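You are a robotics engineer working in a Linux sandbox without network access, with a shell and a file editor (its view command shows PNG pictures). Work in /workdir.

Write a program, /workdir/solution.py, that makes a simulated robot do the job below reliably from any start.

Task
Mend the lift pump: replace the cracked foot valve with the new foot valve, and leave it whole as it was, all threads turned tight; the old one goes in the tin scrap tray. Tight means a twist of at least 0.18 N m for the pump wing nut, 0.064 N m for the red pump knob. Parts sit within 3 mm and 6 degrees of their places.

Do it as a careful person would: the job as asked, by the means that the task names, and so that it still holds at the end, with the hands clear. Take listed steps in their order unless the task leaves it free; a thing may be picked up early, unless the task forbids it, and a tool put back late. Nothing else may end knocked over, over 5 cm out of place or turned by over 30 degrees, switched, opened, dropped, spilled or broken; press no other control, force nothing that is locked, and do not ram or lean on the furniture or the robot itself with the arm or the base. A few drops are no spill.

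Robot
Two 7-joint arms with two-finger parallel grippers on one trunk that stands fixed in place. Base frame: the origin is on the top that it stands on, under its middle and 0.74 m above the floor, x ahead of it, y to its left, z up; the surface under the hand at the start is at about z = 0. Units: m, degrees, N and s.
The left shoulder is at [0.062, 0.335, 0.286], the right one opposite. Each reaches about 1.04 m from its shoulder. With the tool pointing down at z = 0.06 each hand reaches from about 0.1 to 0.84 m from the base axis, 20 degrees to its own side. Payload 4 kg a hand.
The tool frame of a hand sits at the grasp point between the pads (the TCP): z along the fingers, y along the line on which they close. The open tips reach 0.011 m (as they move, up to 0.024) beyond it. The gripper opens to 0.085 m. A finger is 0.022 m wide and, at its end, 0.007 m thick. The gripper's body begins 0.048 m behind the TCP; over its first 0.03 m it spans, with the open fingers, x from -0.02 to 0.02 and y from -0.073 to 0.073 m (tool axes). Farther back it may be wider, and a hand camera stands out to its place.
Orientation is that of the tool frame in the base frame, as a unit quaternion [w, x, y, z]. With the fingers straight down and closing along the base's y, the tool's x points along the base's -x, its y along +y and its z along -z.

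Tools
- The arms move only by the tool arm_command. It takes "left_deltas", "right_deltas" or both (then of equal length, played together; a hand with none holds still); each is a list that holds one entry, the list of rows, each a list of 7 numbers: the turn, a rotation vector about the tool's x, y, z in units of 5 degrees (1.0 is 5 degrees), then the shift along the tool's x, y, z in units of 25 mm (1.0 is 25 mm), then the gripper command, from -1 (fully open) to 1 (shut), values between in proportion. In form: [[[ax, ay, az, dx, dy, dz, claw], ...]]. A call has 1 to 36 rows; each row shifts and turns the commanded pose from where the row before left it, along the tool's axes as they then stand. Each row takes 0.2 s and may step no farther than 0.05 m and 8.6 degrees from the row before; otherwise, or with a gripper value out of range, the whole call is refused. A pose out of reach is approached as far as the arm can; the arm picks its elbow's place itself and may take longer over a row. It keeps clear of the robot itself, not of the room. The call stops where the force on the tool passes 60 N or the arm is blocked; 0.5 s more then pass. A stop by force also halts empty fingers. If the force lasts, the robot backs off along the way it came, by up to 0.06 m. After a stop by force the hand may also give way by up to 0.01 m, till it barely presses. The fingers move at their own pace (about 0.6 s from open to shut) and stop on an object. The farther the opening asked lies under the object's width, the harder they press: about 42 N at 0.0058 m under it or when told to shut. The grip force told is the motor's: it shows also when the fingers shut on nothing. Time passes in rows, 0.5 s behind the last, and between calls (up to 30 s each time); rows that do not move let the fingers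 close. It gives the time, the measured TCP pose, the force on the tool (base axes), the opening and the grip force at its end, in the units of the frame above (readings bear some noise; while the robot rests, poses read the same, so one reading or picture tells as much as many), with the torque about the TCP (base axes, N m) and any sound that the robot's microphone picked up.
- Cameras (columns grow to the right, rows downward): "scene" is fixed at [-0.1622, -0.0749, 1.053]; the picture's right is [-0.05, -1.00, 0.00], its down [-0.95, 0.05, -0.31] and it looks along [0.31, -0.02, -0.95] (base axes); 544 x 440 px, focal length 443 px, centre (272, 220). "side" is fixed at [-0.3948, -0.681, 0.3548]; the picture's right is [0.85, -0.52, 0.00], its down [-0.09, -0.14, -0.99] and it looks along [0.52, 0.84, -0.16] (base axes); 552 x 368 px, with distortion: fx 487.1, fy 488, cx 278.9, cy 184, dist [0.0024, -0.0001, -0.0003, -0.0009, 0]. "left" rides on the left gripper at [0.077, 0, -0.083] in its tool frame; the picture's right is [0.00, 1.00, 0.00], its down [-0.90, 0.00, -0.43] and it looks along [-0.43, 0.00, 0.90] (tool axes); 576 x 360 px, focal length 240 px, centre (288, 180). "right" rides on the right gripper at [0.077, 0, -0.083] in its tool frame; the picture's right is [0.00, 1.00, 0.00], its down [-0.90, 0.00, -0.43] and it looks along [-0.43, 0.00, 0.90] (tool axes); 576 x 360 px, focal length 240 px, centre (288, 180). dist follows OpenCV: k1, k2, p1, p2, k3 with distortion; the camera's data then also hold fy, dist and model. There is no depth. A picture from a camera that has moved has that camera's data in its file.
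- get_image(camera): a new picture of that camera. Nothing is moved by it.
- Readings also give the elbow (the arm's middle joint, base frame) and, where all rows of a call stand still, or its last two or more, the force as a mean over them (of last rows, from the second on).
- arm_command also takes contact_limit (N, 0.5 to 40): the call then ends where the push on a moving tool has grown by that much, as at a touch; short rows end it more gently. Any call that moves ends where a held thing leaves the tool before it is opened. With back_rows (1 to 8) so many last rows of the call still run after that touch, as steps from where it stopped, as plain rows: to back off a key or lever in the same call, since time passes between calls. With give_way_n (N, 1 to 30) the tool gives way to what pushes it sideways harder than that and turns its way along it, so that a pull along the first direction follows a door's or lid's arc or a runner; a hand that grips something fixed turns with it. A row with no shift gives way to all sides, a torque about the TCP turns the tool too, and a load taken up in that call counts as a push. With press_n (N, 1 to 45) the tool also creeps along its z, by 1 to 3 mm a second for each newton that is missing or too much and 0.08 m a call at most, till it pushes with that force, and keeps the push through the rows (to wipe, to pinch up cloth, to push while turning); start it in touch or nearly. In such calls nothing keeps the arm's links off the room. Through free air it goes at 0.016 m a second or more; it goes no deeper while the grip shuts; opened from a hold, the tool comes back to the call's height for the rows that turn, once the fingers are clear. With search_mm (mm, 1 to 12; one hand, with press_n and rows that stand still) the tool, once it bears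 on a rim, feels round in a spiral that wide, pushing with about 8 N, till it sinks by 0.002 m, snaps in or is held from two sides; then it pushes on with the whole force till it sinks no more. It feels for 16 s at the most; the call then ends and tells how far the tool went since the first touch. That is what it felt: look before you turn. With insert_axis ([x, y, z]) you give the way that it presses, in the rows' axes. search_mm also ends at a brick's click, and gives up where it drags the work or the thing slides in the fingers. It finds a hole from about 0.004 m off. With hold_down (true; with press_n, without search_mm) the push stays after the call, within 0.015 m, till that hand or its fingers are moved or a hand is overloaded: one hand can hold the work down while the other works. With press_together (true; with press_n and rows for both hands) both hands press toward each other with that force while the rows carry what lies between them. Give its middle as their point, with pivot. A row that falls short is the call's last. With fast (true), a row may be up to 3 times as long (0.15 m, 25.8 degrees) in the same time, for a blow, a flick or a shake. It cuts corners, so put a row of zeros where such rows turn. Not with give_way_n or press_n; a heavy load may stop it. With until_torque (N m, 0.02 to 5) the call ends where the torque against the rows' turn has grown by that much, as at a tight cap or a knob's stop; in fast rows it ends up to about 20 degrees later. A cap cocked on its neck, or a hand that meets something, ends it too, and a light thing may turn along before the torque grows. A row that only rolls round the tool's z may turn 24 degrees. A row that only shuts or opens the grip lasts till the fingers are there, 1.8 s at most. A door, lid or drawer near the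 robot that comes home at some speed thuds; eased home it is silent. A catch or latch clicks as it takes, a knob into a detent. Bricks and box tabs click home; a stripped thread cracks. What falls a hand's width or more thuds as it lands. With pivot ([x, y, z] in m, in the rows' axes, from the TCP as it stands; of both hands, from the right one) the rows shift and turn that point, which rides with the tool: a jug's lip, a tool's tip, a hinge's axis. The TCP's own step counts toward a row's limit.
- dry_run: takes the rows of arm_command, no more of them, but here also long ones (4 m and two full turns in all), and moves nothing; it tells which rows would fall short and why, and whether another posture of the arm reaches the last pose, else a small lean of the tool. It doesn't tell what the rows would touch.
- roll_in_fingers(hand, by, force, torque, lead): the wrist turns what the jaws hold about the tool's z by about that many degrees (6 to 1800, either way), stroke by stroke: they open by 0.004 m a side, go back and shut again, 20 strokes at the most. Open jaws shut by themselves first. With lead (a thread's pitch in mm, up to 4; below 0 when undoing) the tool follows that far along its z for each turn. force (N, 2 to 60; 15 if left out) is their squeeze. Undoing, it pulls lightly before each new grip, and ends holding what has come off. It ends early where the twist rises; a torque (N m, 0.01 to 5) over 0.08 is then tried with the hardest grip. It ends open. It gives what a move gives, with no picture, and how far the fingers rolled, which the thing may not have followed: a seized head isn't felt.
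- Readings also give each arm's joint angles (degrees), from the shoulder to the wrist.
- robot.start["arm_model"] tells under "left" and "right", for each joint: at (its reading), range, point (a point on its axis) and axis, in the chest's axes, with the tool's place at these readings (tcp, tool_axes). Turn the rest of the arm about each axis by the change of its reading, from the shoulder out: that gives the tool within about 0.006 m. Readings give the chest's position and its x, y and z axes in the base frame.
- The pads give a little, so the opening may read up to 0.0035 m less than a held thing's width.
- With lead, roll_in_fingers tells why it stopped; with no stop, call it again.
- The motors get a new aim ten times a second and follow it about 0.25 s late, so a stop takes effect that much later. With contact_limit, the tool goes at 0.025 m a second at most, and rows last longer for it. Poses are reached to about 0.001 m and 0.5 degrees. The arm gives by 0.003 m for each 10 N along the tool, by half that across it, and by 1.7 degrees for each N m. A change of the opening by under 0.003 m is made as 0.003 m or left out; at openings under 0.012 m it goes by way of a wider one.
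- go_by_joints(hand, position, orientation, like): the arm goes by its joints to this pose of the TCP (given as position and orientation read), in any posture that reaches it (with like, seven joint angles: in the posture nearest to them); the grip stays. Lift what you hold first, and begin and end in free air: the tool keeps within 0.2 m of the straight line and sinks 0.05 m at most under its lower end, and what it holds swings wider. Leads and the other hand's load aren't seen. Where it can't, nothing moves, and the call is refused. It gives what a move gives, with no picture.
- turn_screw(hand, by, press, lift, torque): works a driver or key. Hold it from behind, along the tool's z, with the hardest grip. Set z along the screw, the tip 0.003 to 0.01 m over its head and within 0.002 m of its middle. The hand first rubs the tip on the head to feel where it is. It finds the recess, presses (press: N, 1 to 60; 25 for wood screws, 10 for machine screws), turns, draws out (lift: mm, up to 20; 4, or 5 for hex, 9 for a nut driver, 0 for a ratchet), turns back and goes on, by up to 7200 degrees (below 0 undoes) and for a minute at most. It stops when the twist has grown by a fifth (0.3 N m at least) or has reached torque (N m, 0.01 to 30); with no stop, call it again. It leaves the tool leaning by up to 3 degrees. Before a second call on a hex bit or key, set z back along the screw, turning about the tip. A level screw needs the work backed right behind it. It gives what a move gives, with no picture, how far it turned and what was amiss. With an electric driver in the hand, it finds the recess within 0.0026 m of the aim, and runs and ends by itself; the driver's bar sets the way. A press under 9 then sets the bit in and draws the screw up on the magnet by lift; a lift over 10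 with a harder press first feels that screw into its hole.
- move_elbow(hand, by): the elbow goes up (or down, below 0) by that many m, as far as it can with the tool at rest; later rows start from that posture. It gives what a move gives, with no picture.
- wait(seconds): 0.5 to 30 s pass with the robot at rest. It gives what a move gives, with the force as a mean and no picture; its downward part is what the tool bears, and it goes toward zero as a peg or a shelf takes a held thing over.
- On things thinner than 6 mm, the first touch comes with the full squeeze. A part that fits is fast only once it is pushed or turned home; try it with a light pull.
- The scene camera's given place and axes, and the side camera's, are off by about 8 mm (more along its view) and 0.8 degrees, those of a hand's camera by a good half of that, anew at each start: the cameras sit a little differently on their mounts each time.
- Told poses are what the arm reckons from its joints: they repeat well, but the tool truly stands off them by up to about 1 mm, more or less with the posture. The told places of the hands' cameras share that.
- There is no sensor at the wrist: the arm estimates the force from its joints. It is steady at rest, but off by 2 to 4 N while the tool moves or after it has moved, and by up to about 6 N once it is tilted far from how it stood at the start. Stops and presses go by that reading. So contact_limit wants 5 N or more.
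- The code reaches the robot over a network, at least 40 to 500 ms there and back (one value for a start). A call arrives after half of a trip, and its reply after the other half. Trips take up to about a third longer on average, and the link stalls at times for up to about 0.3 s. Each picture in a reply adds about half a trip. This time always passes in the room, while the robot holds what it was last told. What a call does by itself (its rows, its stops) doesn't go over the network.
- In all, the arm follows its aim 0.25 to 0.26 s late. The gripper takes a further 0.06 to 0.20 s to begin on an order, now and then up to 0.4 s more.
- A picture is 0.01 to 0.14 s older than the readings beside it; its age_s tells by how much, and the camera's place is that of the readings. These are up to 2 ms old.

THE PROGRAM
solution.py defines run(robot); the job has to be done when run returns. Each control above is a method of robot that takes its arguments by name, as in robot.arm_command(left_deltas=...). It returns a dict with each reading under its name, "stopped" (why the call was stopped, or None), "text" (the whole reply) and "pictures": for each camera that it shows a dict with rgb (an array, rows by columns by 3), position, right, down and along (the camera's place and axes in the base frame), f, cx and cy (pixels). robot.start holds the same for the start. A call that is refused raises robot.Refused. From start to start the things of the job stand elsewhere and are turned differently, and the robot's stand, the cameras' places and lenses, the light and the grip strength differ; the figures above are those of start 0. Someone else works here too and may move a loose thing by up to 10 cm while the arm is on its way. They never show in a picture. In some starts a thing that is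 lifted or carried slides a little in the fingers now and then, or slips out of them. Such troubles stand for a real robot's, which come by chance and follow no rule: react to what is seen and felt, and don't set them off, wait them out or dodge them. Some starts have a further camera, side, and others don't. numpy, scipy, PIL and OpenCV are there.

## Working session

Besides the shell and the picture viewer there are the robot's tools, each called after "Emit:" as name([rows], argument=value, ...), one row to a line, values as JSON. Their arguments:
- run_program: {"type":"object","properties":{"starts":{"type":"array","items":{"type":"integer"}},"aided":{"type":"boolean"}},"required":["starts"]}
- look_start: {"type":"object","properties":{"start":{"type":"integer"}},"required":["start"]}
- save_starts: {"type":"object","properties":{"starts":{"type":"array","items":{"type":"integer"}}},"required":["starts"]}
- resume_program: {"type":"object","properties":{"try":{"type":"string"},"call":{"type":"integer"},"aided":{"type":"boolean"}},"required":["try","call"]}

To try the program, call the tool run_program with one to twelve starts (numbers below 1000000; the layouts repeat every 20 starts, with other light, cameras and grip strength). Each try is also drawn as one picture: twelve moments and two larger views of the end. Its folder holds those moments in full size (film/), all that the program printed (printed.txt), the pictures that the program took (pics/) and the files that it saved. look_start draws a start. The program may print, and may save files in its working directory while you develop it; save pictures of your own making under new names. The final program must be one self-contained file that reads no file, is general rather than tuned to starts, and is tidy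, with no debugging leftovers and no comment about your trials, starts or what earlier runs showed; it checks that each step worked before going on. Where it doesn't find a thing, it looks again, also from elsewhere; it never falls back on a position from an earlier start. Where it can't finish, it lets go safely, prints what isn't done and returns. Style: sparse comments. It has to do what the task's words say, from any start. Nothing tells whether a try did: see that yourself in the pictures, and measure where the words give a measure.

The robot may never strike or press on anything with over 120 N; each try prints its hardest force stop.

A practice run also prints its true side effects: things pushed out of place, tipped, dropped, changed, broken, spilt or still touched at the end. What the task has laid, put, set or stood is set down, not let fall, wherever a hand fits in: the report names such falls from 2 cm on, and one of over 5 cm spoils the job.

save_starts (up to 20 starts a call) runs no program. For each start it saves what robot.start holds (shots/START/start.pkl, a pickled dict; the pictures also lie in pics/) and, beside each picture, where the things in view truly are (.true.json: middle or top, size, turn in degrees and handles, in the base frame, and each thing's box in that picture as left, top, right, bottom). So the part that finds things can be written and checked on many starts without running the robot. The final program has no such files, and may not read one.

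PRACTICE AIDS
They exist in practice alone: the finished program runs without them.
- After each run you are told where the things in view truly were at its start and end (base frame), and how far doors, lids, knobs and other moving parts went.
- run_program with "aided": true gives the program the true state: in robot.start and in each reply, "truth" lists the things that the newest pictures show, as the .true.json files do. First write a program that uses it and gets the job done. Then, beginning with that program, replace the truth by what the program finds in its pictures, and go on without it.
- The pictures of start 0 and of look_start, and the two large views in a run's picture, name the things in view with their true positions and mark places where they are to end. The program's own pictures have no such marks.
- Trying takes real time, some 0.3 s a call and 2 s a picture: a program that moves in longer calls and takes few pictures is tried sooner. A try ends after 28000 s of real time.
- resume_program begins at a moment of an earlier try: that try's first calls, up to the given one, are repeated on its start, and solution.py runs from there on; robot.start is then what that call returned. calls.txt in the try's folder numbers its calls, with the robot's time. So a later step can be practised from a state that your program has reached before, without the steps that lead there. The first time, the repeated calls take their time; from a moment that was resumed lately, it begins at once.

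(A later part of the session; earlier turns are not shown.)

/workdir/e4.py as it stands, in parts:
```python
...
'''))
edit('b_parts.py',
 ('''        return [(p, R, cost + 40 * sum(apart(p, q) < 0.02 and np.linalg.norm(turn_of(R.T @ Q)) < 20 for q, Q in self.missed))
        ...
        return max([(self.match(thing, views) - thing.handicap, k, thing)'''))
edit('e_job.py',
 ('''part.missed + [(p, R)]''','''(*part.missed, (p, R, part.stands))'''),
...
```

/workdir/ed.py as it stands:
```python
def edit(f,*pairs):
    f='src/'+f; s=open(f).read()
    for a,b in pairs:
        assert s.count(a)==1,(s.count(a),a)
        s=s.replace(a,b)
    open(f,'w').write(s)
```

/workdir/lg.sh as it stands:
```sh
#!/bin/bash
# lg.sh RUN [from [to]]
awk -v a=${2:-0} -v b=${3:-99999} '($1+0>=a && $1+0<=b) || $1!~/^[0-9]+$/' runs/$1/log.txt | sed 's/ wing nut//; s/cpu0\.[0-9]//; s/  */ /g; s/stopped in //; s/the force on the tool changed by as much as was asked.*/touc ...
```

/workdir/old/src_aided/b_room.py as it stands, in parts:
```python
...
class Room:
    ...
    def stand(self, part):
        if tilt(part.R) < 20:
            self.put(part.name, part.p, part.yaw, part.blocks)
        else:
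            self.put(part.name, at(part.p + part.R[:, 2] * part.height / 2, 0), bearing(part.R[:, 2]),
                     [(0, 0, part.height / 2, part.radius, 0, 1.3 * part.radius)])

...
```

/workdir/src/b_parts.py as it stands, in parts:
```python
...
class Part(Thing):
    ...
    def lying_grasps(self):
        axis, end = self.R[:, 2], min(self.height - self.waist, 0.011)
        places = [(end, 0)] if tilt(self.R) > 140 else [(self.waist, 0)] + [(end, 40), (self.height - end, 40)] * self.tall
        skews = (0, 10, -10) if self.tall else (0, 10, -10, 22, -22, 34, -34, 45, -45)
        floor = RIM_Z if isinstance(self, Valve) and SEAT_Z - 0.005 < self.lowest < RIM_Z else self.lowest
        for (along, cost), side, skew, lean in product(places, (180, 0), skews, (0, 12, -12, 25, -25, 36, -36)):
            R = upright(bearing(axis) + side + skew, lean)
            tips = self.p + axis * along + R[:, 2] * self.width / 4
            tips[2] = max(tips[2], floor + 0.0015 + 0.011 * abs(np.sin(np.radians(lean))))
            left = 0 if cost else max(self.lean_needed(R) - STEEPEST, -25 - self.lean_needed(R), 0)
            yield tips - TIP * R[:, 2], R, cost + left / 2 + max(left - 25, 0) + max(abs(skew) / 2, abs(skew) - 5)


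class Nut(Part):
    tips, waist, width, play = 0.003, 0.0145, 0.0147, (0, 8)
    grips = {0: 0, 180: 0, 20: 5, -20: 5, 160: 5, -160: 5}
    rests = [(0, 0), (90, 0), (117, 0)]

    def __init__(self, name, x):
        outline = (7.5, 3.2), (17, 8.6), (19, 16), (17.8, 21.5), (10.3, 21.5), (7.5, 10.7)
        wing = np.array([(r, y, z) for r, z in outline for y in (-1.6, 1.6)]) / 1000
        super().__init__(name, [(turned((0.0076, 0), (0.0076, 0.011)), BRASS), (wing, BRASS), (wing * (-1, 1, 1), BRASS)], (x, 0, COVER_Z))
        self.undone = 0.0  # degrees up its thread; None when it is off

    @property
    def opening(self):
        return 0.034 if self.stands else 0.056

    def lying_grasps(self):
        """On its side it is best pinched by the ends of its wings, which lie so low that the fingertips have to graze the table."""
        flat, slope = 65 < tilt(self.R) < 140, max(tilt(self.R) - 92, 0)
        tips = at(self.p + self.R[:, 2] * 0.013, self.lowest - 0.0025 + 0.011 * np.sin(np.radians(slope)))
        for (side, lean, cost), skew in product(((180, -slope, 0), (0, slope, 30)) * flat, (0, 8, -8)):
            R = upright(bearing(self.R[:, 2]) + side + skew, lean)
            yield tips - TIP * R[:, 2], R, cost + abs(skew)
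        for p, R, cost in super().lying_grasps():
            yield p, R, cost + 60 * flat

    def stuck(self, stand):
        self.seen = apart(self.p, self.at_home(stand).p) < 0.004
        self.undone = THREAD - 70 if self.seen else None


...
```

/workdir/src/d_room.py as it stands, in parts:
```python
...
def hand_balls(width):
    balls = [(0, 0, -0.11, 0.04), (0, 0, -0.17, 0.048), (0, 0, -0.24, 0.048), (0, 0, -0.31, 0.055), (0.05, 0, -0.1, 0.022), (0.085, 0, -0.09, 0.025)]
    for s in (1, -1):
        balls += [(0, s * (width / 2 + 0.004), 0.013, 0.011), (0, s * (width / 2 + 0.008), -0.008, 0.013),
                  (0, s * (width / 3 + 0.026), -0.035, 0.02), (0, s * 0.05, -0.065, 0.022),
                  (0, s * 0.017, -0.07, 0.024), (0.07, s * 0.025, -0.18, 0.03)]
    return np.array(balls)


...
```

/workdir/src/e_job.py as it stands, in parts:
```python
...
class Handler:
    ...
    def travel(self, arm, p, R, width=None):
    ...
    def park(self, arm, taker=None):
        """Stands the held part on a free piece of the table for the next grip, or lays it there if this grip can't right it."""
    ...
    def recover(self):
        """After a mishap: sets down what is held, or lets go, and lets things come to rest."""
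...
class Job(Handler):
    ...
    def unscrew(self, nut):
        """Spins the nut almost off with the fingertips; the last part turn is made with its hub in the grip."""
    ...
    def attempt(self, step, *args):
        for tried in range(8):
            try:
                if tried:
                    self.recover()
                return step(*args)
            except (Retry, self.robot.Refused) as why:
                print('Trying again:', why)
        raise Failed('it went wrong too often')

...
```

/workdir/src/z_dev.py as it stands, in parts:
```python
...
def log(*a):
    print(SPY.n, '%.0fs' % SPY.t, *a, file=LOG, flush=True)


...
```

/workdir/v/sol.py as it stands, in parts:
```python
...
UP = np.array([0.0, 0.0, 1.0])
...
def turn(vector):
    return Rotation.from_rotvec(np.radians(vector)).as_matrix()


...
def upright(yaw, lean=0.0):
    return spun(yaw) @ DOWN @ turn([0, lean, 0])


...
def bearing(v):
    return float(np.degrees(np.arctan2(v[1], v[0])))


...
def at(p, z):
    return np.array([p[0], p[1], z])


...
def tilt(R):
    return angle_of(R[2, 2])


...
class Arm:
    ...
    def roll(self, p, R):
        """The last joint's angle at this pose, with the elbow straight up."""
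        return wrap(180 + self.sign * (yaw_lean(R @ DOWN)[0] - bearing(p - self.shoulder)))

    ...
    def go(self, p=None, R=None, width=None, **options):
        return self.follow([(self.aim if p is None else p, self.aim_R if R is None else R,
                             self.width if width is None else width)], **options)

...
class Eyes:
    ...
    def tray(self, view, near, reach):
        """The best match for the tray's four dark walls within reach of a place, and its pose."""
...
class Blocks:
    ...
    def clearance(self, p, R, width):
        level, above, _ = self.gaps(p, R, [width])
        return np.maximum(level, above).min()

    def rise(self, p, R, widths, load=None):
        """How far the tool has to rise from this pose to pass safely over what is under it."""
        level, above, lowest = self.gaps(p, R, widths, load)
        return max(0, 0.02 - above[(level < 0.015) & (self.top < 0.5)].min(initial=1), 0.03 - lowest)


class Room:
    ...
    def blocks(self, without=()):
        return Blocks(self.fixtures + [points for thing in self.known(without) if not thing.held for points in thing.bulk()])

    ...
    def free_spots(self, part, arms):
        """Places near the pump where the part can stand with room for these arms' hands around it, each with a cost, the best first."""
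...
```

View /workdir/runs/053_start2/film.png

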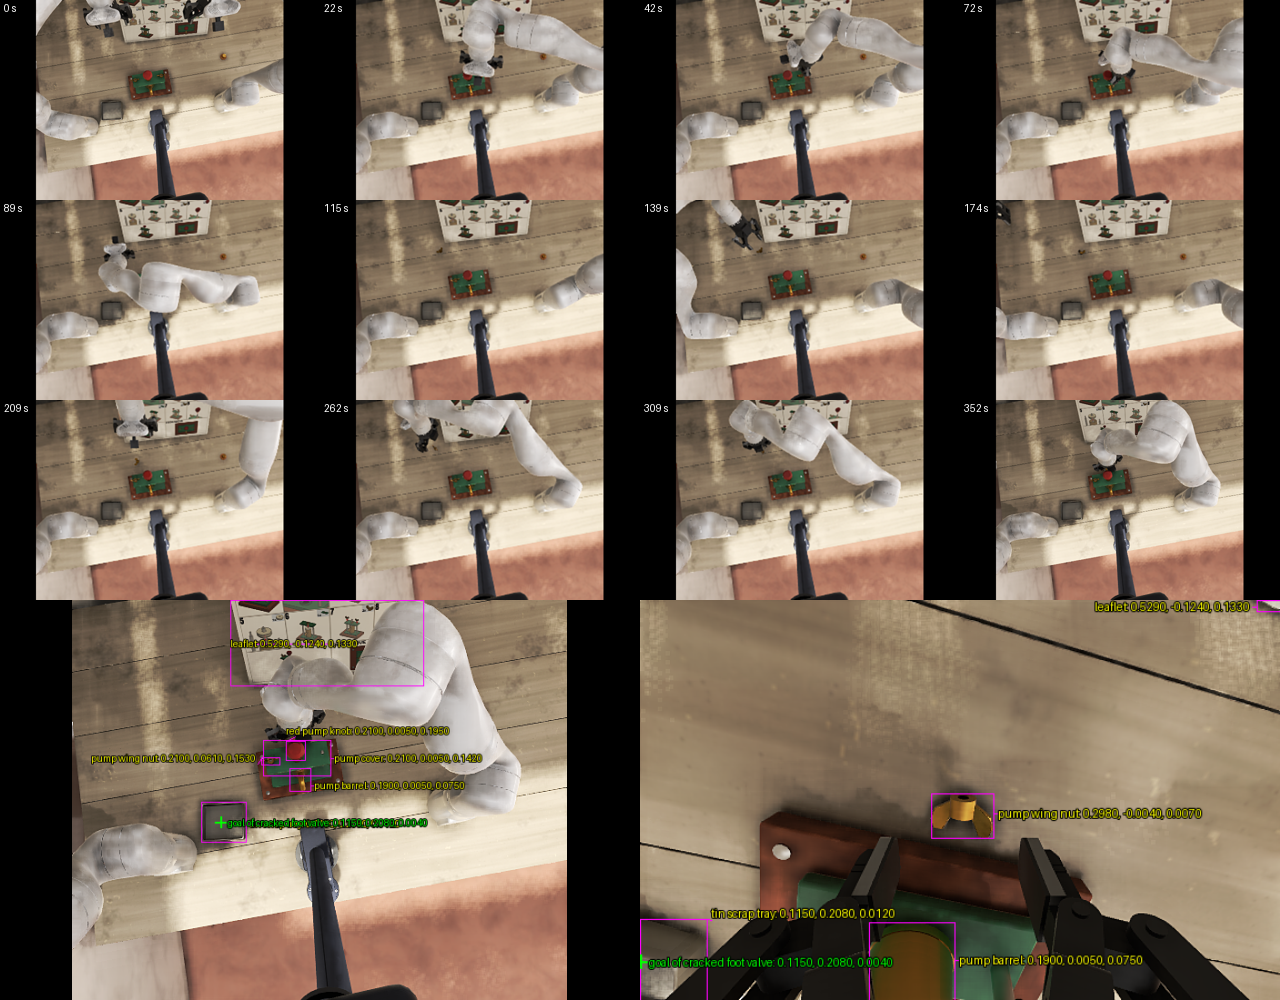

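```bash
cd /workdir && cat > hook_x.py <<'E'
def x(self):
    self.attempt(self.survey)
    arm, P, out = self.worker, self.stand.p, self.stand.R[:, 1]
    for rel in (180, 165, 150, 135, 120, 105, 90, 195, 225, 270):
        R = upright(bearing(out) + rel)
        if abs(arm.roll(P + 0.1 * out, R)) > 160:
            continue
        self.travel(arm, at(P + 0.125 * out, 0.09), R, 0.045)
        row = []
        for top in (0.06, 0.072, 0.078, 0.084, 0.09, 0.097):
            arm.go(at(P + (0.125 if not row else row[-1] / 1000 + 0.026 + 0.02) * out, 0.142 - top), R)
            why = arm.go(at(P + 0.035 * out, 0.142 - top), contact_limit=5, step=0.01)
            row.append(round(((arm.p - P) @ out - 0.026) * 1000, 1))
            arm.go(arm.aim + 0.02 * out)
        log('SHAPE', rel, row)
        print(rel, row)
Job.run = x
E
python3 build.py dev hook_x.py
```

```text
(no output)
```

Emit:
run_program(starts=[13], aided=true)

```text
start 13: the program ran to its end; ended at 320 s after 220 calls; force stops 0; side effects: none; picture: runs/054_start13/film.png
truly, at the start (base frame, m): new foot valve middle [0.243, -0.303, 0.011], turned 83.0 degrees; pump barrel middle [0.19, 0.055, 0.075], turned -90.0 degrees; pump plunger middle [0.21, 0.055, 0.119], turned -90.0 degrees; white rod guide middle [0.21, 0.055, 0.123], turned -90.0 degrees; pump cover middle [0.21, 0.055, 0.142], turned -90.0 degrees; pump wing nut middle [0.21, 0.111, 0.153], turned -90.0 degrees; pump wing nut middle [0.21, -0.001, 0.153], turned -90.0 degrees; red pump knob middle [0.21, 0.055, 0.195], turned -90.0 degrees; tin scrap tray top [0.255, 0.273, 0.004], turned -98.0 degrees; leaflet middle [0.512, -0.072, 0.133], turned -84.0 degrees; tin scrap tray middle [0.255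, 0.273, 0.012], turned -98.0 degrees
truly, at the end (base frame, m): new foot valve middle [0.243, -0.303, 0.011], turned 83.0 degrees; pump barrel middle [0.189, 0.056, 0.075], turned -93.0 degrees; pump plunger middle [0.209, 0.055, 0.119], turned -92.0 degrees; white rod guide middle [0.208, 0.055, 0.123], turned -93.0 degrees; pump cover middle [0.21, 0.055, 0.142], turned -90.0 degrees; pump wing nut middle [0.21, 0.111, 0.153], turned -90.0 degrees; pump wing nut middle [0.21, -0.001, 0.153], turned -90.0 degrees; red pump knob middle [0.209, 0.055, 0.195], turned -92.0 degrees; tin scrap tray top [0.255, 0.273, 0.004], turned -98.0 degrees; leaflet middle [0.512, -0.072, 0.133], turned -84.0 degrees; tin scrap tray middle [0.255, 0.273, 0.012], turned -98.0 degrees
180 [np.float64(43.3), np.float64(38.6), np.float64(40.1), np.float64(54.1), np.float64(53.9), np.float64(54.1)]
165 [np.float64(44.6), np.float64(38.9), np.float64(41.2), np.float64(55.3), np.float64(55.9), np.float64(55.8)]
150 [np.float64(42.3), np.float64(44.2), np.float64(44.6), np.float64(54.7), np.float64(54.8), np.float64(54.9)]
135 [np.float64(54.5), np.float64(56.5), np.float64(57.1), np.float64(56.7), np.float64(50.0), np.float64(49.8)]
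120 [np.float64(61.5), np.float64(64.2), np.float64(65.0), np.float64(64.9), np.float64(49.2), np.float64(43.7)]
105 [np.float64(64.8), np.float64(68.2), np.float64(68.9), np.float64(68.8), np.float64(63.6), np.float64(64.6)]
90 [np.float64(63.7), np.float64(67.2), np.float64(68.2), np.float64(68.0), np.float64(64.0), np.float64(64.8)]
195 [np.float64(45.9), np.float64(39.4), np.float64(41.4), np.float64(55.2), np.float64(56.1), np.float64(56.0)]
225 [np.float64(53.8), np.float64(56.1), np.float64(56.7), np.float64(56.6), np.float64(53.8), np.float64(50.0)]
270 [np.float64(63.9), np.float64(67.3), np.float64(68.4), np.float64(68.4), np.float64(65.3), np.float64(64.4)]
```

```bash
cd /workdir && export OMP_NUM_THREADS=1 OPENBLAS_NUM_THREADS=1 && cat > e5.py <<'E'
from ed import edit
edit('d_room.py',
 ('''    balls = [(0, 0, -0.11, 0.04), (0, 0, -0.17, 0.048), (0, 0, -0.24, 0.048), (0, 0, -0.31, 0.055), (0.05, 0, -0.1, 0.022), (0.085, 0, -0.09, 0.025)]
''','''    balls = [(0, 0, -0.11, 0.04), (0, 0, -0.17, 0.048), (0, 0, -0.24, 0.048), (0, 0, -0.31, 0.055),
             (-0.037, 0, -0.096, 0.018), (0.05, 0, -0.1, 0.022), (0.085, 0, -0.09, 0.025)]
'''))
edit('b_parts.py',
 ('''        flat, slope = 65 < tilt(self.R) < 140, max(tilt(self.R) - 92, 0)
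        tips = at(self.p + self.R[:, 2] * 0.013, self.lowest - 0.0025 + 0.011 * np.sin(np.radians(slope)))
''','''        flat, slope = 65 < tilt(self.R) < 140, 14 * (tilt(self.R) > 106)
        tips = at(self.p + self.R[:, 2] * (0.011 if slope else 0.014), self.lowest - 0.002 + 0.011 * np.sin(np.radians(slope)))
'''),
 ('''            yield p, R, cost + 60 * flat
''','''            yield p, R, 45 + cost / 5 if flat else cost
'''),
 ('''-20: 5, 160: 5, -160: 5}''','''-20: 5, 160: 5, -160: 5, 40: 25, -40: 25, 140: 25, -140: 25}'''),
 ('''            R = upright(bearing(axis) + side + skew, lean)
''','''            R = upright(bearing(axis if tilt(self.R) < 160 else self.R[:, 0]) + side + skew, lean)
'''))
edit('e_job.py',('for tried in range(8):','for tried in range(12):'))
E
python3 e5.py && python3 build.py final && cat mock.py | head -30 && timeout 560 python3 mock.py "range(20)" 2>&1 | tail -25
```

```text
import sys, json, pickle, numpy as np, io, contextlib, time, traceback, types, cv2
from scipy.spatial.transform import Rotation as Rot
S=types.ModuleType('S'); exec(compile(''.join(open('src/%s.py'%n).read() for n in('a_base','b_parts','c_eyes','d_room','e_job')),'v/sol.py','exec'),S.__dict__)
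open('v/sol.py','w').write(''.join(open('src/%s.py'%n).read() for n in('a_base','b_parts','c_eyes','d_room','e_job')))
def layout(s):
    T={}
    for cam in ('scene','side','left','right'):
        for o in json.load(open('shots/%d/pics/000_%s.true.json'%(s,cam)))['things']:
            T.setdefault(o['name'],o); o.setdefault('centre',o.get('top'))
    return T
COL=[(50,105,70),(125,45,40),(170,125,45),(22,22,22),(130,123,108),(70,68,64),(215,210,190)]
class Refused(Exception): pass
class Mock:
    Refused=Refused
    def __init__(s,n,trouble=''):
        s.start=pickle.load(open('shots/%d/start.pkl'%(n%20),'rb')); L=layout(n%20); s.t=0; s.notes=[]; s.pics=s.calls=0; s.rng=np.random.default_rng(n); s.trouble=trouble; s.ev=[]
        s.A={k:dict(p=np.array(s.start[k+'_position']),R=S.DOWN.copy(),w=.085,gap=.085,hold=None,F=np.zeros(3)) for k in('left','right')}
        s.stand,s.tray,s.leaf=S.Stand(),S.Tray(),S.Leaflet()
        for t,nm in((s.stand,'pump cover'),(s.tray,'tin scrap tray'),(s.leaf,'leaflet')): t.pose=S.at(L[nm]['centre'],0),S.spun(L[nm]['yaw'])
        s.O=[t.at_home(s.stand) for t in(S.Nut('n1',.056),S.Nut('n2',-.056),S.Plunger(),S.Barrel(),S.Valve('old',S.BLACK),S.Valve('new',S.BRASS))]
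        s.O[5].p=S.at(L['new foot valve']['centre'],0); s.mount={k:s.rng.normal(0,1,6)*[.003,.003,.008,.3,.3,.3] for k in('scene','left','right')}
        s.grips=0; s.drop=s.rng.integers(1,13) if 'd' in trouble else 0; s.move=s.rng.integers(5,12) if 'm' in trouble else -1; s.fuse=None
        s.start.update(s.rep())
    def chosen(s,h):
        if {'barrel':'B','plunger':'P'}.get(h.name,'-') not in s.trouble or getattr(s,'did',0): return False
        s.did=1; return True
    def note(s,t):
        if not any(n.split(' t')[0]==t for n in s.notes): s.notes.append(t+' t%.0f'%s.t)
    def rep(s,why=None):
        r=dict(stopped=why,time_s=s.t,text=''); s.calls+=1
1 OK t430 p40 c226 g10 13s   
0 OK t427 p40 c226 g10 13s   
2 OK t430 p40 c226 g10 12s   
3 OK t445 p43 c240 g11 13s   
4 OK t433 p40 c226 g10 12s   
5 OK t445 p43 c239 g11 13s   
6 OK t449 p43 c239 g11 13s   
7 OK t423 p40 c226 g10 12s   
8 OK t447 p43 c239 g11 13s   
9 OK t444 p43 c239 g11 13s   
11 OK t454 p43 c239 g11 14s   
10 OK t418 p40 c226 g10 19s   
12 OK t449 p43 c239 g11 13s   
13 OK t491 p46 c253 g11 14s   
14 OK t444 p43 c239 g11 14s   
15 OK t453 p43 c239 g11 14s   
16 OK t485 p46 c253 g11 16s   
17 OK t435 p40 c226 g10 13s   
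18 OK t424 p40 c226 g10 14s   
19 OK t430 p40 c226 g10 14s   
```

```bash
cd /workdir && cat > hook_nut.py <<'E'
def nut_trials(self):
    self.attempt(self.survey)
    rng = np.random.default_rng(int(abs(self.tray.p[0]) * 1e7) + NUT_SEED)
    nut = self.nuts[0]
    arm = self.unscrew(nut)
    for k in range(NUT_N):
        try:
            spot = self.room.free_spots(nut, [arm])[rng.integers(60)][0]
            R = upright(bearing(spot - arm.shoulder) + 180 + rng.uniform(-90, 90))
            self.travel(arm, at(spot, 0.09) + UP * self.room.blocks().rise(at(spot, 0.09), R, [0.085]), R)
            goal = R @ turn([rng.choice([-1, 1]) * rng.uniform(25, 35), rng.uniform(-10, 10), 0])
            if self.room.blocks().clearance(arm.aim, goal, 0.04) > 0.01:
                arm.go(R=goal)
            arm.load, nut.held, nut.seen = None, None, False
            arm.go(width=0.04)
            arm.go(R=R)
            log('TOPPLED', k)
        except Retry as e:
            log('TOPPLED by itself', e)
        self.recover()
        t0 = SPY.t
        try:
            arm = self.attempt(self.fetch, nut)
        except Failed as e:
            log('TRIAL FAILED', e)
            return
        log('TRIAL', k, 'took %.0f s' % (SPY.t - t0))
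    self.park(arm)
NUT_N, NUT_SEED = 6, 1
Job.run = nut_trials
E
python3 build.py dev hook_nut.py
```

```text
(no output)
```

Emit:
run_program(starts=[13,3,2,10], aided=true)

```text
start 13: the program ran to its end; ended at 1065 s after 625 calls; force stops 0; side effects: none; picture: runs/055_start13/film.png
truly, at the start (base frame, m): new foot valve middle [0.243, -0.303, 0.011], turned 83.0 degrees; pump barrel middle [0.19, 0.055, 0.075], turned -90.0 degrees; pump plunger middle [0.21, 0.055, 0.119], turned -90.0 degrees; white rod guide middle [0.21, 0.055, 0.123], turned -90.0 degrees; pump cover middle [0.21, 0.055, 0.142], turned -90.0 degrees; pump wing nut middle [0.21, 0.111, 0.153], turned -90.0 degrees; pump wing nut middle [0.21, -0.001, 0.153], turned -90.0 degrees; red pump knob middle [0.21, 0.055, 0.195], turned -90.0 degrees; tin scrap tray top [0.255, 0.273, 0.004], turned -98.0 degrees; leaflet middle [0.512, -0.072, 0.133], turned -84.0 degrees; tin scrap tray middle [0.255, 0.273, 0.012], turned -98.0 degrees
truly, at the end (base frame, m): new foot valve middle [0.243, -0.303, 0.011], turned 83.0 degrees; pump barrel middle [0.191, 0.055, 0.075], turned -88.0 degrees; pump plunger middle [0.211, 0.056, 0.119], turned -11.0 degrees; white rod guide middle [0.21, 0.055, 0.123], turned -88.0 degrees; pump cover middle [0.209, 0.055, 0.142], turned -91.0 degrees; pump wing nut middle [0.21, 0.111, 0.153], turned -90.0 degrees; pump wing nut middle [0.331, 0.054, 0.011], turned -136.0 degrees; red pump knob middle [0.209, 0.055, 0.195], turned -11.0 degrees; tin scrap tray top [0.255, 0.273, 0.004], turned -98.0 degrees; leaflet middle [0.512, -0.072, 0.133], turned -84.0 degrees; tin scrap tray middle [0.255, 0.273, 0.012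], turned -98.0 degrees
Trying again: the first wing nut slipped out

start 3: the program ran to its end; ended at 1174 s after 669 calls; force stops 0; side effects: none; picture: runs/055_start3/film.png
truly, at the start (base frame, m): new foot valve middle [0.241, 0.221, 0.011], turned 2.0 degrees; pump barrel middle [0.455, 0.11, 0.075], turned -180.0 degrees; pump plunger middle [0.455, 0.09, 0.119], turned -180.0 degrees; white rod guide middle [0.455, 0.09, 0.123], turned -180.0 degrees; pump cover middle [0.455, 0.09, 0.142], turned -180.0 degrees; pump wing nut middle [0.511, 0.09, 0.153], turned -180.0 degrees; pump wing nut middle [0.399, 0.09, 0.153], turned -180.0 degrees; red pump knob middle [0.455, 0.09, 0.195], turned -180.0 degrees; tin scrap tray top [0.675, 0.173, 0.004], turned -170.0 degrees; leaflet middle [0.525, -0.305, 0.133], turned -174.0 degrees
truly, at the end (base frame, m): new foot valve middle [0.241, 0.221, 0.011], turned 2.0 degrees; pump barrel middle [0.455, 0.11, 0.075], turned -180.0 degrees; pump plunger middle [0.455, 0.09, 0.119], turned -180.0 degrees; pump cover middle [0.455, 0.09, 0.142], turned -180.0 degrees; pump wing nut middle [0.511, 0.09, 0.153], turned -180.0 degrees; pump wing nut middle [0.456, -0.029, 0.011], turned -88.0 degrees; red pump knob middle [0.455, 0.09, 0.195], turned -180.0 degrees; tin scrap tray top [0.675, 0.173, 0.004], turned -170.0 degrees; leaflet middle [0.525, -0.305, 0.133], turned -174.0 degrees; tin scrap tray middle [0.675, 0.173, 0.012], turned -170.0 degrees
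Trying again: the first wing nut slipped out
Trying again: the first wing nut slipped out
Trying again: the first wing nut slipped out
Trying again: the fingers missed the first wing nut

start 2: the program ran to its end; ended at 913 s after 566 calls; force stops 0; side effects: none; picture: runs/055_start2/film.png
truly, at the start (base frame, m): new foot valve middle [0.287, -0.381, 0.011], turned 31.0 degrees; pump barrel middle [0.19, 0.005, 0.075], turned -90.0 degrees; pump plunger middle [0.21, 0.005, 0.119], turned -90.0 degrees; white rod guide middle [0.21, 0.005, 0.123], turned -90.0 degrees; pump cover middle [0.21, 0.005, 0.142], turned -90.0 degrees; pump wing nut middle [0.21, 0.061, 0.153], turned -90.0 degrees; pump wing nut middle [0.21, -0.051, 0.153], turned -90.0 degrees; red pump knob middle [0.21, 0.005, 0.195], turned -90.0 degrees; tin scrap tray top [0.115, 0.208, 0.004], turned -97.0 degrees; leaflet middle [0.529, -0.124, 0.133], turned -94.0 degrees
truly, at the end (base frame, m): new foot valve middle [0.287, -0.381, 0.011], turned 31.0 degrees; pump barrel middle [0.19, 0.005, 0.075], turned -90.0 degrees; pump plunger middle [0.21, 0.005, 0.119], turned -90.0 degrees; white rod guide middle [0.21, 0.005, 0.123], turned -90.0 degrees; pump cover middle [0.209, 0.005, 0.142], turned -91.0 degrees; pump wing nut middle [0.21, 0.061, 0.153], turned -90.0 degrees; pump wing nut middle [0.278, 0.024, 0.011], turned -79.0 degrees; red pump knob middle [0.21, 0.005, 0.195], turned -90.0 degrees; tin scrap tray top [0.115, 0.208, 0.004], turned -97.0 degrees; tin scrap tray middle [0.115, 0.208, 0.012], turned -97.0 degrees; leaflet middle [0.529, -0.124, 0.133], turned -94.0 degrees
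Trying again: the fingers missed the first wing nut
Trying again: the fingers missed the first wing nut
Trying again: the fingers missed the first wing nut
Trying again: the fingers missed the first wing nut
Trying again: the fingers missed the first wing nut
Trying again: the fingers missed the first wing nut
Trying again: the fingers missed the first wing nut
Trying again: the fingers missed the first wing nut
Trying again: the fingers missed the first wing nut
Trying again: the fingers missed the first wing nut
Trying again: the fingers missed the first wing nut
Trying again: the fingers missed the first wing nut
Trying again: the fingers missed the first wing nut
Trying again: the fingers missed the first wing nut

start 10: the program ran to its end; ended at 723 s after 403 calls; force stops 0; side effects: none; picture: runs/055_start10/film.png
truly, at the start (base frame, m): new foot valve middle [0.328, -0.032, 0.011], turned 100.0 degrees; pump barrel middle [0.355, 0.11, 0.075], turned -180.0 degrees; pump plunger middle [0.355, 0.09, 0.119], turned 180.0 degrees; white rod guide middle [0.355, 0.09, 0.123], turned 180.0 degrees; pump cover middle [0.355, 0.09, 0.142], turned -180.0 degrees; pump wing nut middle [0.411, 0.09, 0.153], turned -180.0 degrees; pump wing nut middle [0.299, 0.09, 0.153], turned -180.0 degrees; red pump knob middle [0.355, 0.09, 0.195], turned 180.0 degrees; tin scrap tray top [0.563, 0.173, 0.004], turned -161.0 degrees; leaflet middle [0.409, -0.248, 0.133], turned -170.0 degrees
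truly, at the end (base frame, m): new foot valve middle [0.327, -0.032, 0.011], turned 100.0 degrees; pump barrel middle [0.355, 0.11, 0.075], turned -180.0 degrees; pump plunger middle [0.355, 0.09, 0.119], turned 180.0 degrees; white rod guide middle [0.355, 0.09, 0.123], turned 180.0 degrees; pump cover middle [0.355, 0.09, 0.142], turned 180.0 degrees; pump wing nut middle [0.411, 0.09, 0.153], turned -180.0 degrees; pump wing nut middle [0.414, -0.03, 0.011], turned -150.0 degrees; red pump knob middle [0.355, 0.09, 0.195], turned 180.0 degrees; tin scrap tray top [0.563, 0.173, 0.004], turned -161.0 degrees; leaflet middle [0.409, -0.248, 0.133], turned -170.0 degrees; tin scrap tray middle [0.563, 0.173, 0.012], turned -161.0 degrees
```

```bash
cd /workdir; cat > nl.sh <<'E'
#!/bin/bash
W=170 ./lg.sh $1 | grep -E "TOPPLED|TRIAL|examine|grip|lower|stop:|RAISED|stand_up|MOVED|release" | grep -vE "start_thread|fasten|release|row 1 .*touch" | awk '/TOPPLED/{f=1} f' | sed 's/first //; s/ERR \[[^]]*\]//; s/dy[-0-9.]*//; s/cpu.*//; s/  */ /g' | grep -vE "examine 1.0.* t0 .true y[-0-9]* t0"
E
chmod +x nl.sh; for r in 13 2; do echo "=== $r"; ./nl.sh 055_start$r; done
```

```text
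=== 13
41 93s TOPPLED 0
59 121s examine 1.0 [ 331.7 -144.1 7.7] y27 t90 (true y-136 t90) | r g55.9 F[ 0 -1 0] 
62 127s grip [ 331.7 -144.1 7.7] y27 t90 (true y-136 t90) | r g37.3 F[ 0 -2 3] 
70 138s check_grip [ 330.3 -257.6 54.4] y-19 t25 (true y165 t25) | r g37.3 F[-1 -1 -4] 
72 142s lower 0.0017 [ 330. -255.9 5. ] y-18 t25 (true y165 t25) | r g36.8 F[ 0 -1 -4] 
88 165s stand_up [ 329.6 -252.9 0. ] y-18 t0 (true y162 t0) | r g85.1 F[-1 -1 -1] 
94 179s grip [ 329.6 -252.7 0. ] y-18 t0 (true y162 t0) | r g14.7 F[0 0 0] 
96 181s TRIAL 0 took 83 s
101 188s TOPPLED 1
121 223s examine 1.0 [ 324.1 -144.4 7.7] y159 t90 (true y158 t90) | r g55.9 F[-1 0 1] 
124 229s grip [ 324.1 -144.4 7.7] y159 t90 (true y158 t90) | r g37.5 F[ 0 -1 3] 
132 243s check_grip [ 329.8 -257.4 54.2] y2 t25 (true y1 t25) | r g37.5 F[ 0 -2 -3] 
134 247s lower 0.002 [ 329.9 -255.7 5.3] y0 t26 (true y1 t25) | r g37.5 F[-1 -2 -2] 
150 269s stand_up [ 328.2 -250. 0. ] y-179 t0 (true y1 t0) | r g85.1 F[ 0 -1 0] 
156 282s grip [ 328.1 -249.7 -0. ] y-179 t0 (true y1 t0) | r g14.7 F[0 0 0] 
158 284s TRIAL 1 took 92 s
164 296s TOPPLED 2
182 321s examine 1.0 [309. 131.7 12.3] y41 t120 (true y-138 t117) | r g55.9 F[-1 -2 0] 
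185 327s grip [309. 131.7 12.3] y41 t120 (true y-138 t117) | r g38.0 F[0 1 3] 
190 331s check_grip [320.6 59.9 40.7] y51 t106 (true y-120 t102) | r g38.0 F[-1 0 0] 
192 335s lower -0.0001 [321. 58.9 10.1] y59 t105 (true y-120 t102) | r g38.0 F[ 1 -1 1] 
209 363s examine 1.0 [317.1 59.2 7.6] y79 t89 (true y-118 t90) | r g56.4 F[ 0 -1 0] 
212 369s grip [317.1 59.2 7.6] y79 t89 (true y-118 t90) | r g37.3 F[0 0 3] 
220 382s check_grip [ 329.3 -257.7 53.8] y17 t24 (true y-165 t25) | r g37.3 F[-1 -1 -2] 
222 385s lower 0.0019 [ 329.2 -256.2 5. ] y18 t24 (true y-165 t25) | r g37.3 F[ 0 -2 -2] 
238 408s stand_up [ 328.5 -252.5 0. ] y-161 t0 (true y-161 t0) | r g85.1 F[-1 -2 0] 
244 420s grip [ 328.6 -252.6 0. ] y-161 t0 (true y-161 t0) | r g14.7 F[-1 -2 0] 
246 423s TRIAL 2 took 122 s
251 430s TOPPLED 3
283 494s examine 1.0 [ 286.9 -173.1 12.9] y-67 t121 (true y114 t117) | l g56.4 F[ 0 -1 3] 
286 501s grip [ 286.9 -173.1 12.9] y-67 t121 (true y114 t117) | l g38.0 F[0 2 5] 
291 508s check_grip [321.2 59.4 40.5] y57 t107 (true y-121 t103) | l g38.0 F[ 1 -1 0] 
293 512s lower -0.001 [320.5 59.7 9.4] y58 t107 (true y-121 t103) | l g38.0 F[0 0 2] 
314 551s examine 1.0 [322.7 57.9 13.4] y58 t124 (true y-122 t117) | r g55.9 F[-2 -1 0] 
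317 558s grip [322.7 57.9 13.4] y58 t124 (true y-122 t117) | r g37.5 F[ 0 -1 3] 
325 569s check_grip [ 328. -255.1 56.2] y-10 t45 (true y-179 t38) | r g37.5 F[-1 -1 -4] 
327 573s lower 0.0018 [ 327.7 -253.2 7.1] y-2 t45 (true y-179 t38) | r g37.5 F[-1 -1 -3] 
343 596s stand_up [ 329.9 -265. 11.9] y19 t118 (true y-160 t117) | r g85.1 F[ 0 -1 -1] 
346 605s examine 1.0 [ 329.9 -265. 11.9] y20 t118 (true y-160 t117) | r g56.4 F[ 0 -1 0] 
349 611s grip [ 329.9 -265. 11.9] y20 t118 (true y-160 t117) | r g38.0 F[ 0 -1 2] 
354 618s check_grip [319.3 49. 40.7] y115 t104 (true y-61 t102) | r g38.0 F[ 0 -1 -1] 
356 621s lower -0.001 [320.1 50.1 9. ] y119 t104 (true y-61 t102) | r g38.0 F[-2 0 0] 
374 652s examine 1.0 [320.9 51.2 12.7] y118 t122 (true y-63 t117) | r g56.4 F[-1 0 -1] 
377 658s grip [320.9 51.2 12.7] y118 t122 (true y-63 t117) | r g37.5 F[0 1 2] 
385 672s check_grip [ 331.4 -254.9 56.5] y4 t43 (true y179 t38) | r g37.5 F[ 0 -2 -4] 
387 675s lower 0.0017 [ 330.9 -253.2 6.9] y2 t43 (true y179 t38) | r g37.3 F[-1 -1 -4] 
403 698s stand_up [ 335.8 -263.2 7.9] y-48 t91 (true y151 t90) | r g85.1 F[-1 -1 -1] 
406 709s examine 1.0 [ 334.8 -263.2 7.9] y-45 t91 (true y151 t90) | r g56.4 F[ 0 0 -1] 
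409 715s grip [ 334.8 -263.2 7.9] y-45 t91 (true y151 t90) | r g37.3 F[ 0 -1 2] 
416 723s check_grip [ 329.8 -257.2 54. ] y-18 t26 (true y165 t25) | r g37.3 F[-1 -3 -4] 
418 727s lower 0.0017 [ 328.9 -255.8 5.1] y-18 t26 (true y165 t25) | r g17.7 F[-2 -3 -3] 
434 749s stand_up [ 328.7 -235.3 0. ] y-88 t0 (true y91 t0) | r g85.1 F[-1 -1 0] 
440 760s grip [ 328.7 -235.3 0. ] y-89 t0 (true y91 t0) | r g14.7 F[ 0 -1 1] 
442 763s TRIAL 3 took 328 s
447 773s TOPPLED 4
467 807s examine 1.0 [ 351.8 -122.5 8.1] y151 t92 (true y-46 t90) | r g55.9 F[ 0 -1 -1] 
470 813s grip [ 351.8 -122.5 8.1] y151 t92 (true y-46 t90) | r g37.3 F[ 0 -1 2] 
478 827s check_grip [ 330. -257.2 54.8] y17 t27 (true y-165 t25) | r g37.3 F[-1 -2 -4] 
480 831s lower 0.0015 [ 329.4 -255.6 5. ] y18 t27 (true y-165 t25) | r g15.2 F[-1 -2 -4] 
496 854s stand_up [ 329.3 -236.6 0. ] y-90 t0 (true y-90 t0) | r g85.1 F[ 0 -1 -2] 
502 865s grip [ 329.2 -236.6 0. ] y-90 t0 (true y-90 t0) | r g14.7 F[-1 -1 0] 
504 867s TRIAL 4 took 90 s
509 874s TOPPLED 5
528 904s examine 1.0 [ 348.5 -121.7 12.1] y48 t119 (true y-133 t117) | r g56.4 F[-1 -1 0] 
531 910s grip [ 348.5 -121.7 12.1] y48 t119 (true y-133 t117) | r g38.0 F[-1 -2 4] 
533 913s stop: row 3 (right): the held thing left the tool
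551 944s examine 1.0 [ 361.4 -135.7 12.4] y58 t120 (true y-124 t117) | r g56.4 F[0 0 0] 
554 951s grip [ 361.4 -135.7 12.4] y58 t120 (true y-124 t117) | r g37.5 F[-2 -1 3] 
559 957s check_grip [321.4 48.5 40. ] y121 t106 (true y-54 t103) | r g37.5 F[ 0 -2 0] 
561 961s lower -0.0 [321.2 47.9 10.3] y127 t106 (true y-54 t103) | r g37.5 F[ 0 -1 -1] 
578 988s examine 1.0 [322.8 49.8 12.8] y128 t120 (true y-54 t117) | r g56.4 F[ 0 -1 0] 
581 994s grip [322.8 49.8 12.8] y128 t120 (true y-54 t117) | r g38.0 F[-1 -2 1] 
589 1008s check_grip [ 328.9 -255.7 56.4] y-17 t41 (true y171 t39) | r g36.3 F[ 1 -1 -3] 
590 1010s stop: row 3 (right): the arm was blocked (hand on something outside)
591 1012s stop: row 1 (right): the arm was blocked (hand on something outside)
591 1012s lower 0.0215 [ 335.9 -249.4 25.9] y-5 t43 (true y171 t39) | r g36.3 F[-1 -2 -3] 
595 1016s stop: row 2 (right): the arm was blocked (hand on something outside)
597 1019s stop: row 3 (right): the arm was blocked (hand on something outside)
609 1039s stand_up [ 342.9 -247.9 0. ] y167 t0 (true y167 t0) | r g85.1 F[ 1 -1 0] 
615 1052s grip [ 343. -247.9 0. ] y168 t0 (true y167 t0) | r g14.7 F[0 0 1] 
617 1054s TRIAL 5 took 176 s
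620 1058s check_grip [330.3 54.9 28.6] y-135 t0 (true y-136 t0) | r g14.7 F[-1 -1 0] 
622 1062s lower -0.0004 [330.2 54.1 -0.4] y-135 t0 (true y-136 t0) | r g14.7 F[ 0 -2 0] 
=== 2
41 86s TOPPLED 0
63 120s grip [363.5 69.5 0. ] y-120 t0 (true y-120 t0) | r g14.7 F[1 1 1] 
65 122s TRIAL 0 took 32 s
70 128s TOPPLED 1
88 153s examine 1.0 [298.2 6.9 9. ] y-75 t98 (true y-89 t90) | r g56.1 F[1 0 1] 
90 159s stop: row 4 (right): touch
90 159s grip RAISED Retry the fingers missed the first
109 185s examine 1.0 [297.5 7.8 8.6] y-72 t95 (true y-89 t90) | r g56.1 F[1 1 1] 
112 190s grip [297.5 7.8 8.6] y-72 t95 (true y-89 t90) | r g18.5 F[ 2 3 12] 
117 197s check_grip [324.1 1.3 48.9] y135 t131 (true y71 t111) | r g18.5 F[0 2 0] 
119 201s lower -0.0015 [324.2 1. 17.4] y135 t132 (true y71 t111) | r g18.5 F[0 0 1] 
137 226s examine 1.0 [328.9 10.5 8.1] y94 t93 (true y77 t90) | r g56.1 F[2 0 1] 
140 231s grip [328.9 10.5 8.1] y94 t93 (true y77 t90) | r g37.2 F[1 3 5] 
148 241s check_grip [ 359.6 -170.6 54. ] y37 t28 (true y31 t25) | r g37.2 F[ 2 0 -2] 
150 245s lower 0.0016 [ 359. -170.2 5.1] y32 t27 (true y31 t25) | r g19.1 F[ 0 -1 0] 
167 266s stand_up [ 353.7 -144. 0. ] y-60 t0 (true y119 t0) | r g85.3 F[0 0 0] 
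173 276s grip [ 353.3 -143.5 0. ] y-61 t0 (true y119 t0) | r g14.7 F[0 1 2] 
175 277s TRIAL 1 took 145 s
180 284s TOPPLED 2
198 307s examine 1.0 [331. 36.4 9.1] y-91 t95 (true y69 t90) | r g56.1 F[1 0 0] 
201 312s grip [331. 36.4 9.1] y-91 t95 (true y69 t90) | r g37.2 F[2 1 1] 
206 318s check_grip [335.1 13.7 35.6] y-11 t60 (true y157 t55) | r g37.2 F[2 1 0] 
208 321s lower -0.0005 [335.1 13.3 6.1] y-12 t60 (true y157 t55) | r g36.7 F[1 0 3] 
238 372s examine 1.0 [331.7 0. 11.8] y-40 t118 (true y140 t117) | l g56.5 F[0 2 1] 
241 380s grip [331.7 0. 11.8] y-40 t118 (true y140 t117) | l g38.0 F[0 0 4] 
248 391s check_grip [372.1 45. 55.6] y164 t39 (true y-21 t40) | l g36.3 F[-3 2 0] 
250 393s lower 0.0271 [375.2 43.7 31.7] y154 t39 (true y-21 t40) | l g36.3 F[-2 2 3] 
268 417s stand_up [382. 38.7 0. ] y-26 t0 (true y-26 t0) | l g85.3 F[ 1 0 -1] 
278 442s grip RAISED Retry the fingers missed the first
299 474s grip [383.7 113. 0. ] y-19 t0 (true y-19 t0) | r g14.7 F[2 1 3] 
301 476s TRIAL 2 took 188 s
305 481s TOPPLED 3
323 509s examine 1.0 [279.2 25.3 5.3] y-78 t1 (true y-79 t0) | r g34.0 F[1 0 1] 
325 516s stop: row 3 (right): touch
325 516s grip RAISED Retry the fingers missed the first
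343 542s examine 1.0 [279.8 22.8 4.8] y-78 t5 (true y-79 t0) | r g34.4 F[1 2 2] 
345 548s stop: row 3 (right): touch
345 548s grip RAISED Retry the fingers missed the first
363 573s examine 1.0 [278.9 23.7 0.7] y-78 t6 (true y-79 t0) | r g34.4 F[0 2 1] 
365 577s stop: row 2 (right): touch
365 577s grip RAISED Retry the fingers missed the first
383 602s examine 1.0 [280. 23.1 0.7] y-77 t5 (true y-79 t0) | r g33.6 F[1 3 0] 
385 605s stop: row 2 (right): touch
385 605s grip RAISED Retry the fingers missed the first
405 640s stop: row 4 (right): touch
405 640s grip RAISED Retry the fingers missed the first
427 682s examine 1.0 [276.5 24.1 0.5] y-76 t4 (true y-79 t0) | l g33.6 F[ 1 -1 1] 
429 687s stop: row 3 (left): touch
429 687s grip RAISED Retry the fingers missed the first
451 723s examine 1.0 [281.3 29.3 24.7] y-165 t161 (true y-79 t0) | r g56.5 F[1 1 1] 
454 725s examine 1.0 [281.9 29.5 24.7] y-164 t161 (true y-79 t0) | r g56.5 F[ 1 -2 -3] 
456 729s stop: row 2 (right): touch
456 729s grip RAISED Retry the fingers missed the first
474 756s examine 1.0 [280.6 23.2 0.5] y-80 t4 (true y-79 t0) | r g33.6 F[0 2 1] 
476 763s stop: row 4 (right): touch
476 763s grip RAISED Retry the fingers missed the first
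495 796s examine 1.0 [280.1 30.6 11.8] y-42 t117 (true y-79 t0) | r g56.5 F[-1 1 1] 
498 799s examine 1.0 [279.4 31.3 11.8] y-40 t117 (true y-79 t0) | r g56.5 F[2 0 0] 
500 807s stop: row 4 (right): touch
500 807s grip RAISED Retry the fingers missed the first
518 837s examine 1.0 [282.1 21.8 12.3] y-116 t113 (true y-79 t0) | r g56.5 F[2 0 3] 
521 839s examine 1.0 [282.6 22. 12.3] y-118 t113 (true y-79 t0) | r g56.5 F[0 1 0] 
523 847s stop: row 4 (right): touch
523 847s grip RAISED Retry the fingers missed the first
541 876s examine 1.0 [282.2 22.6 12.8] y-104 t90 (true y-79 t0) | r g56.5 F[2 1 0] 
544 878s examine 1.0 [282.1 21.6 12.8] y-107 t90 (true y-79 t0) | r g56.5 F[0 0 0] 
546 884s stop: row 3 (right): touch
546 884s grip RAISED Retry the fingers missed the first
564 909s examine 1.0 [285.8 25.5 12.9] y-92 t116 (true y-79 t0) | r g56.5 F[2 2 2] 
566 913s stop: row 2 (right): touch
566 913s grip RAISED Retry the fingers missed the first
566 913s TRIAL FAILED it went wrong too often
```

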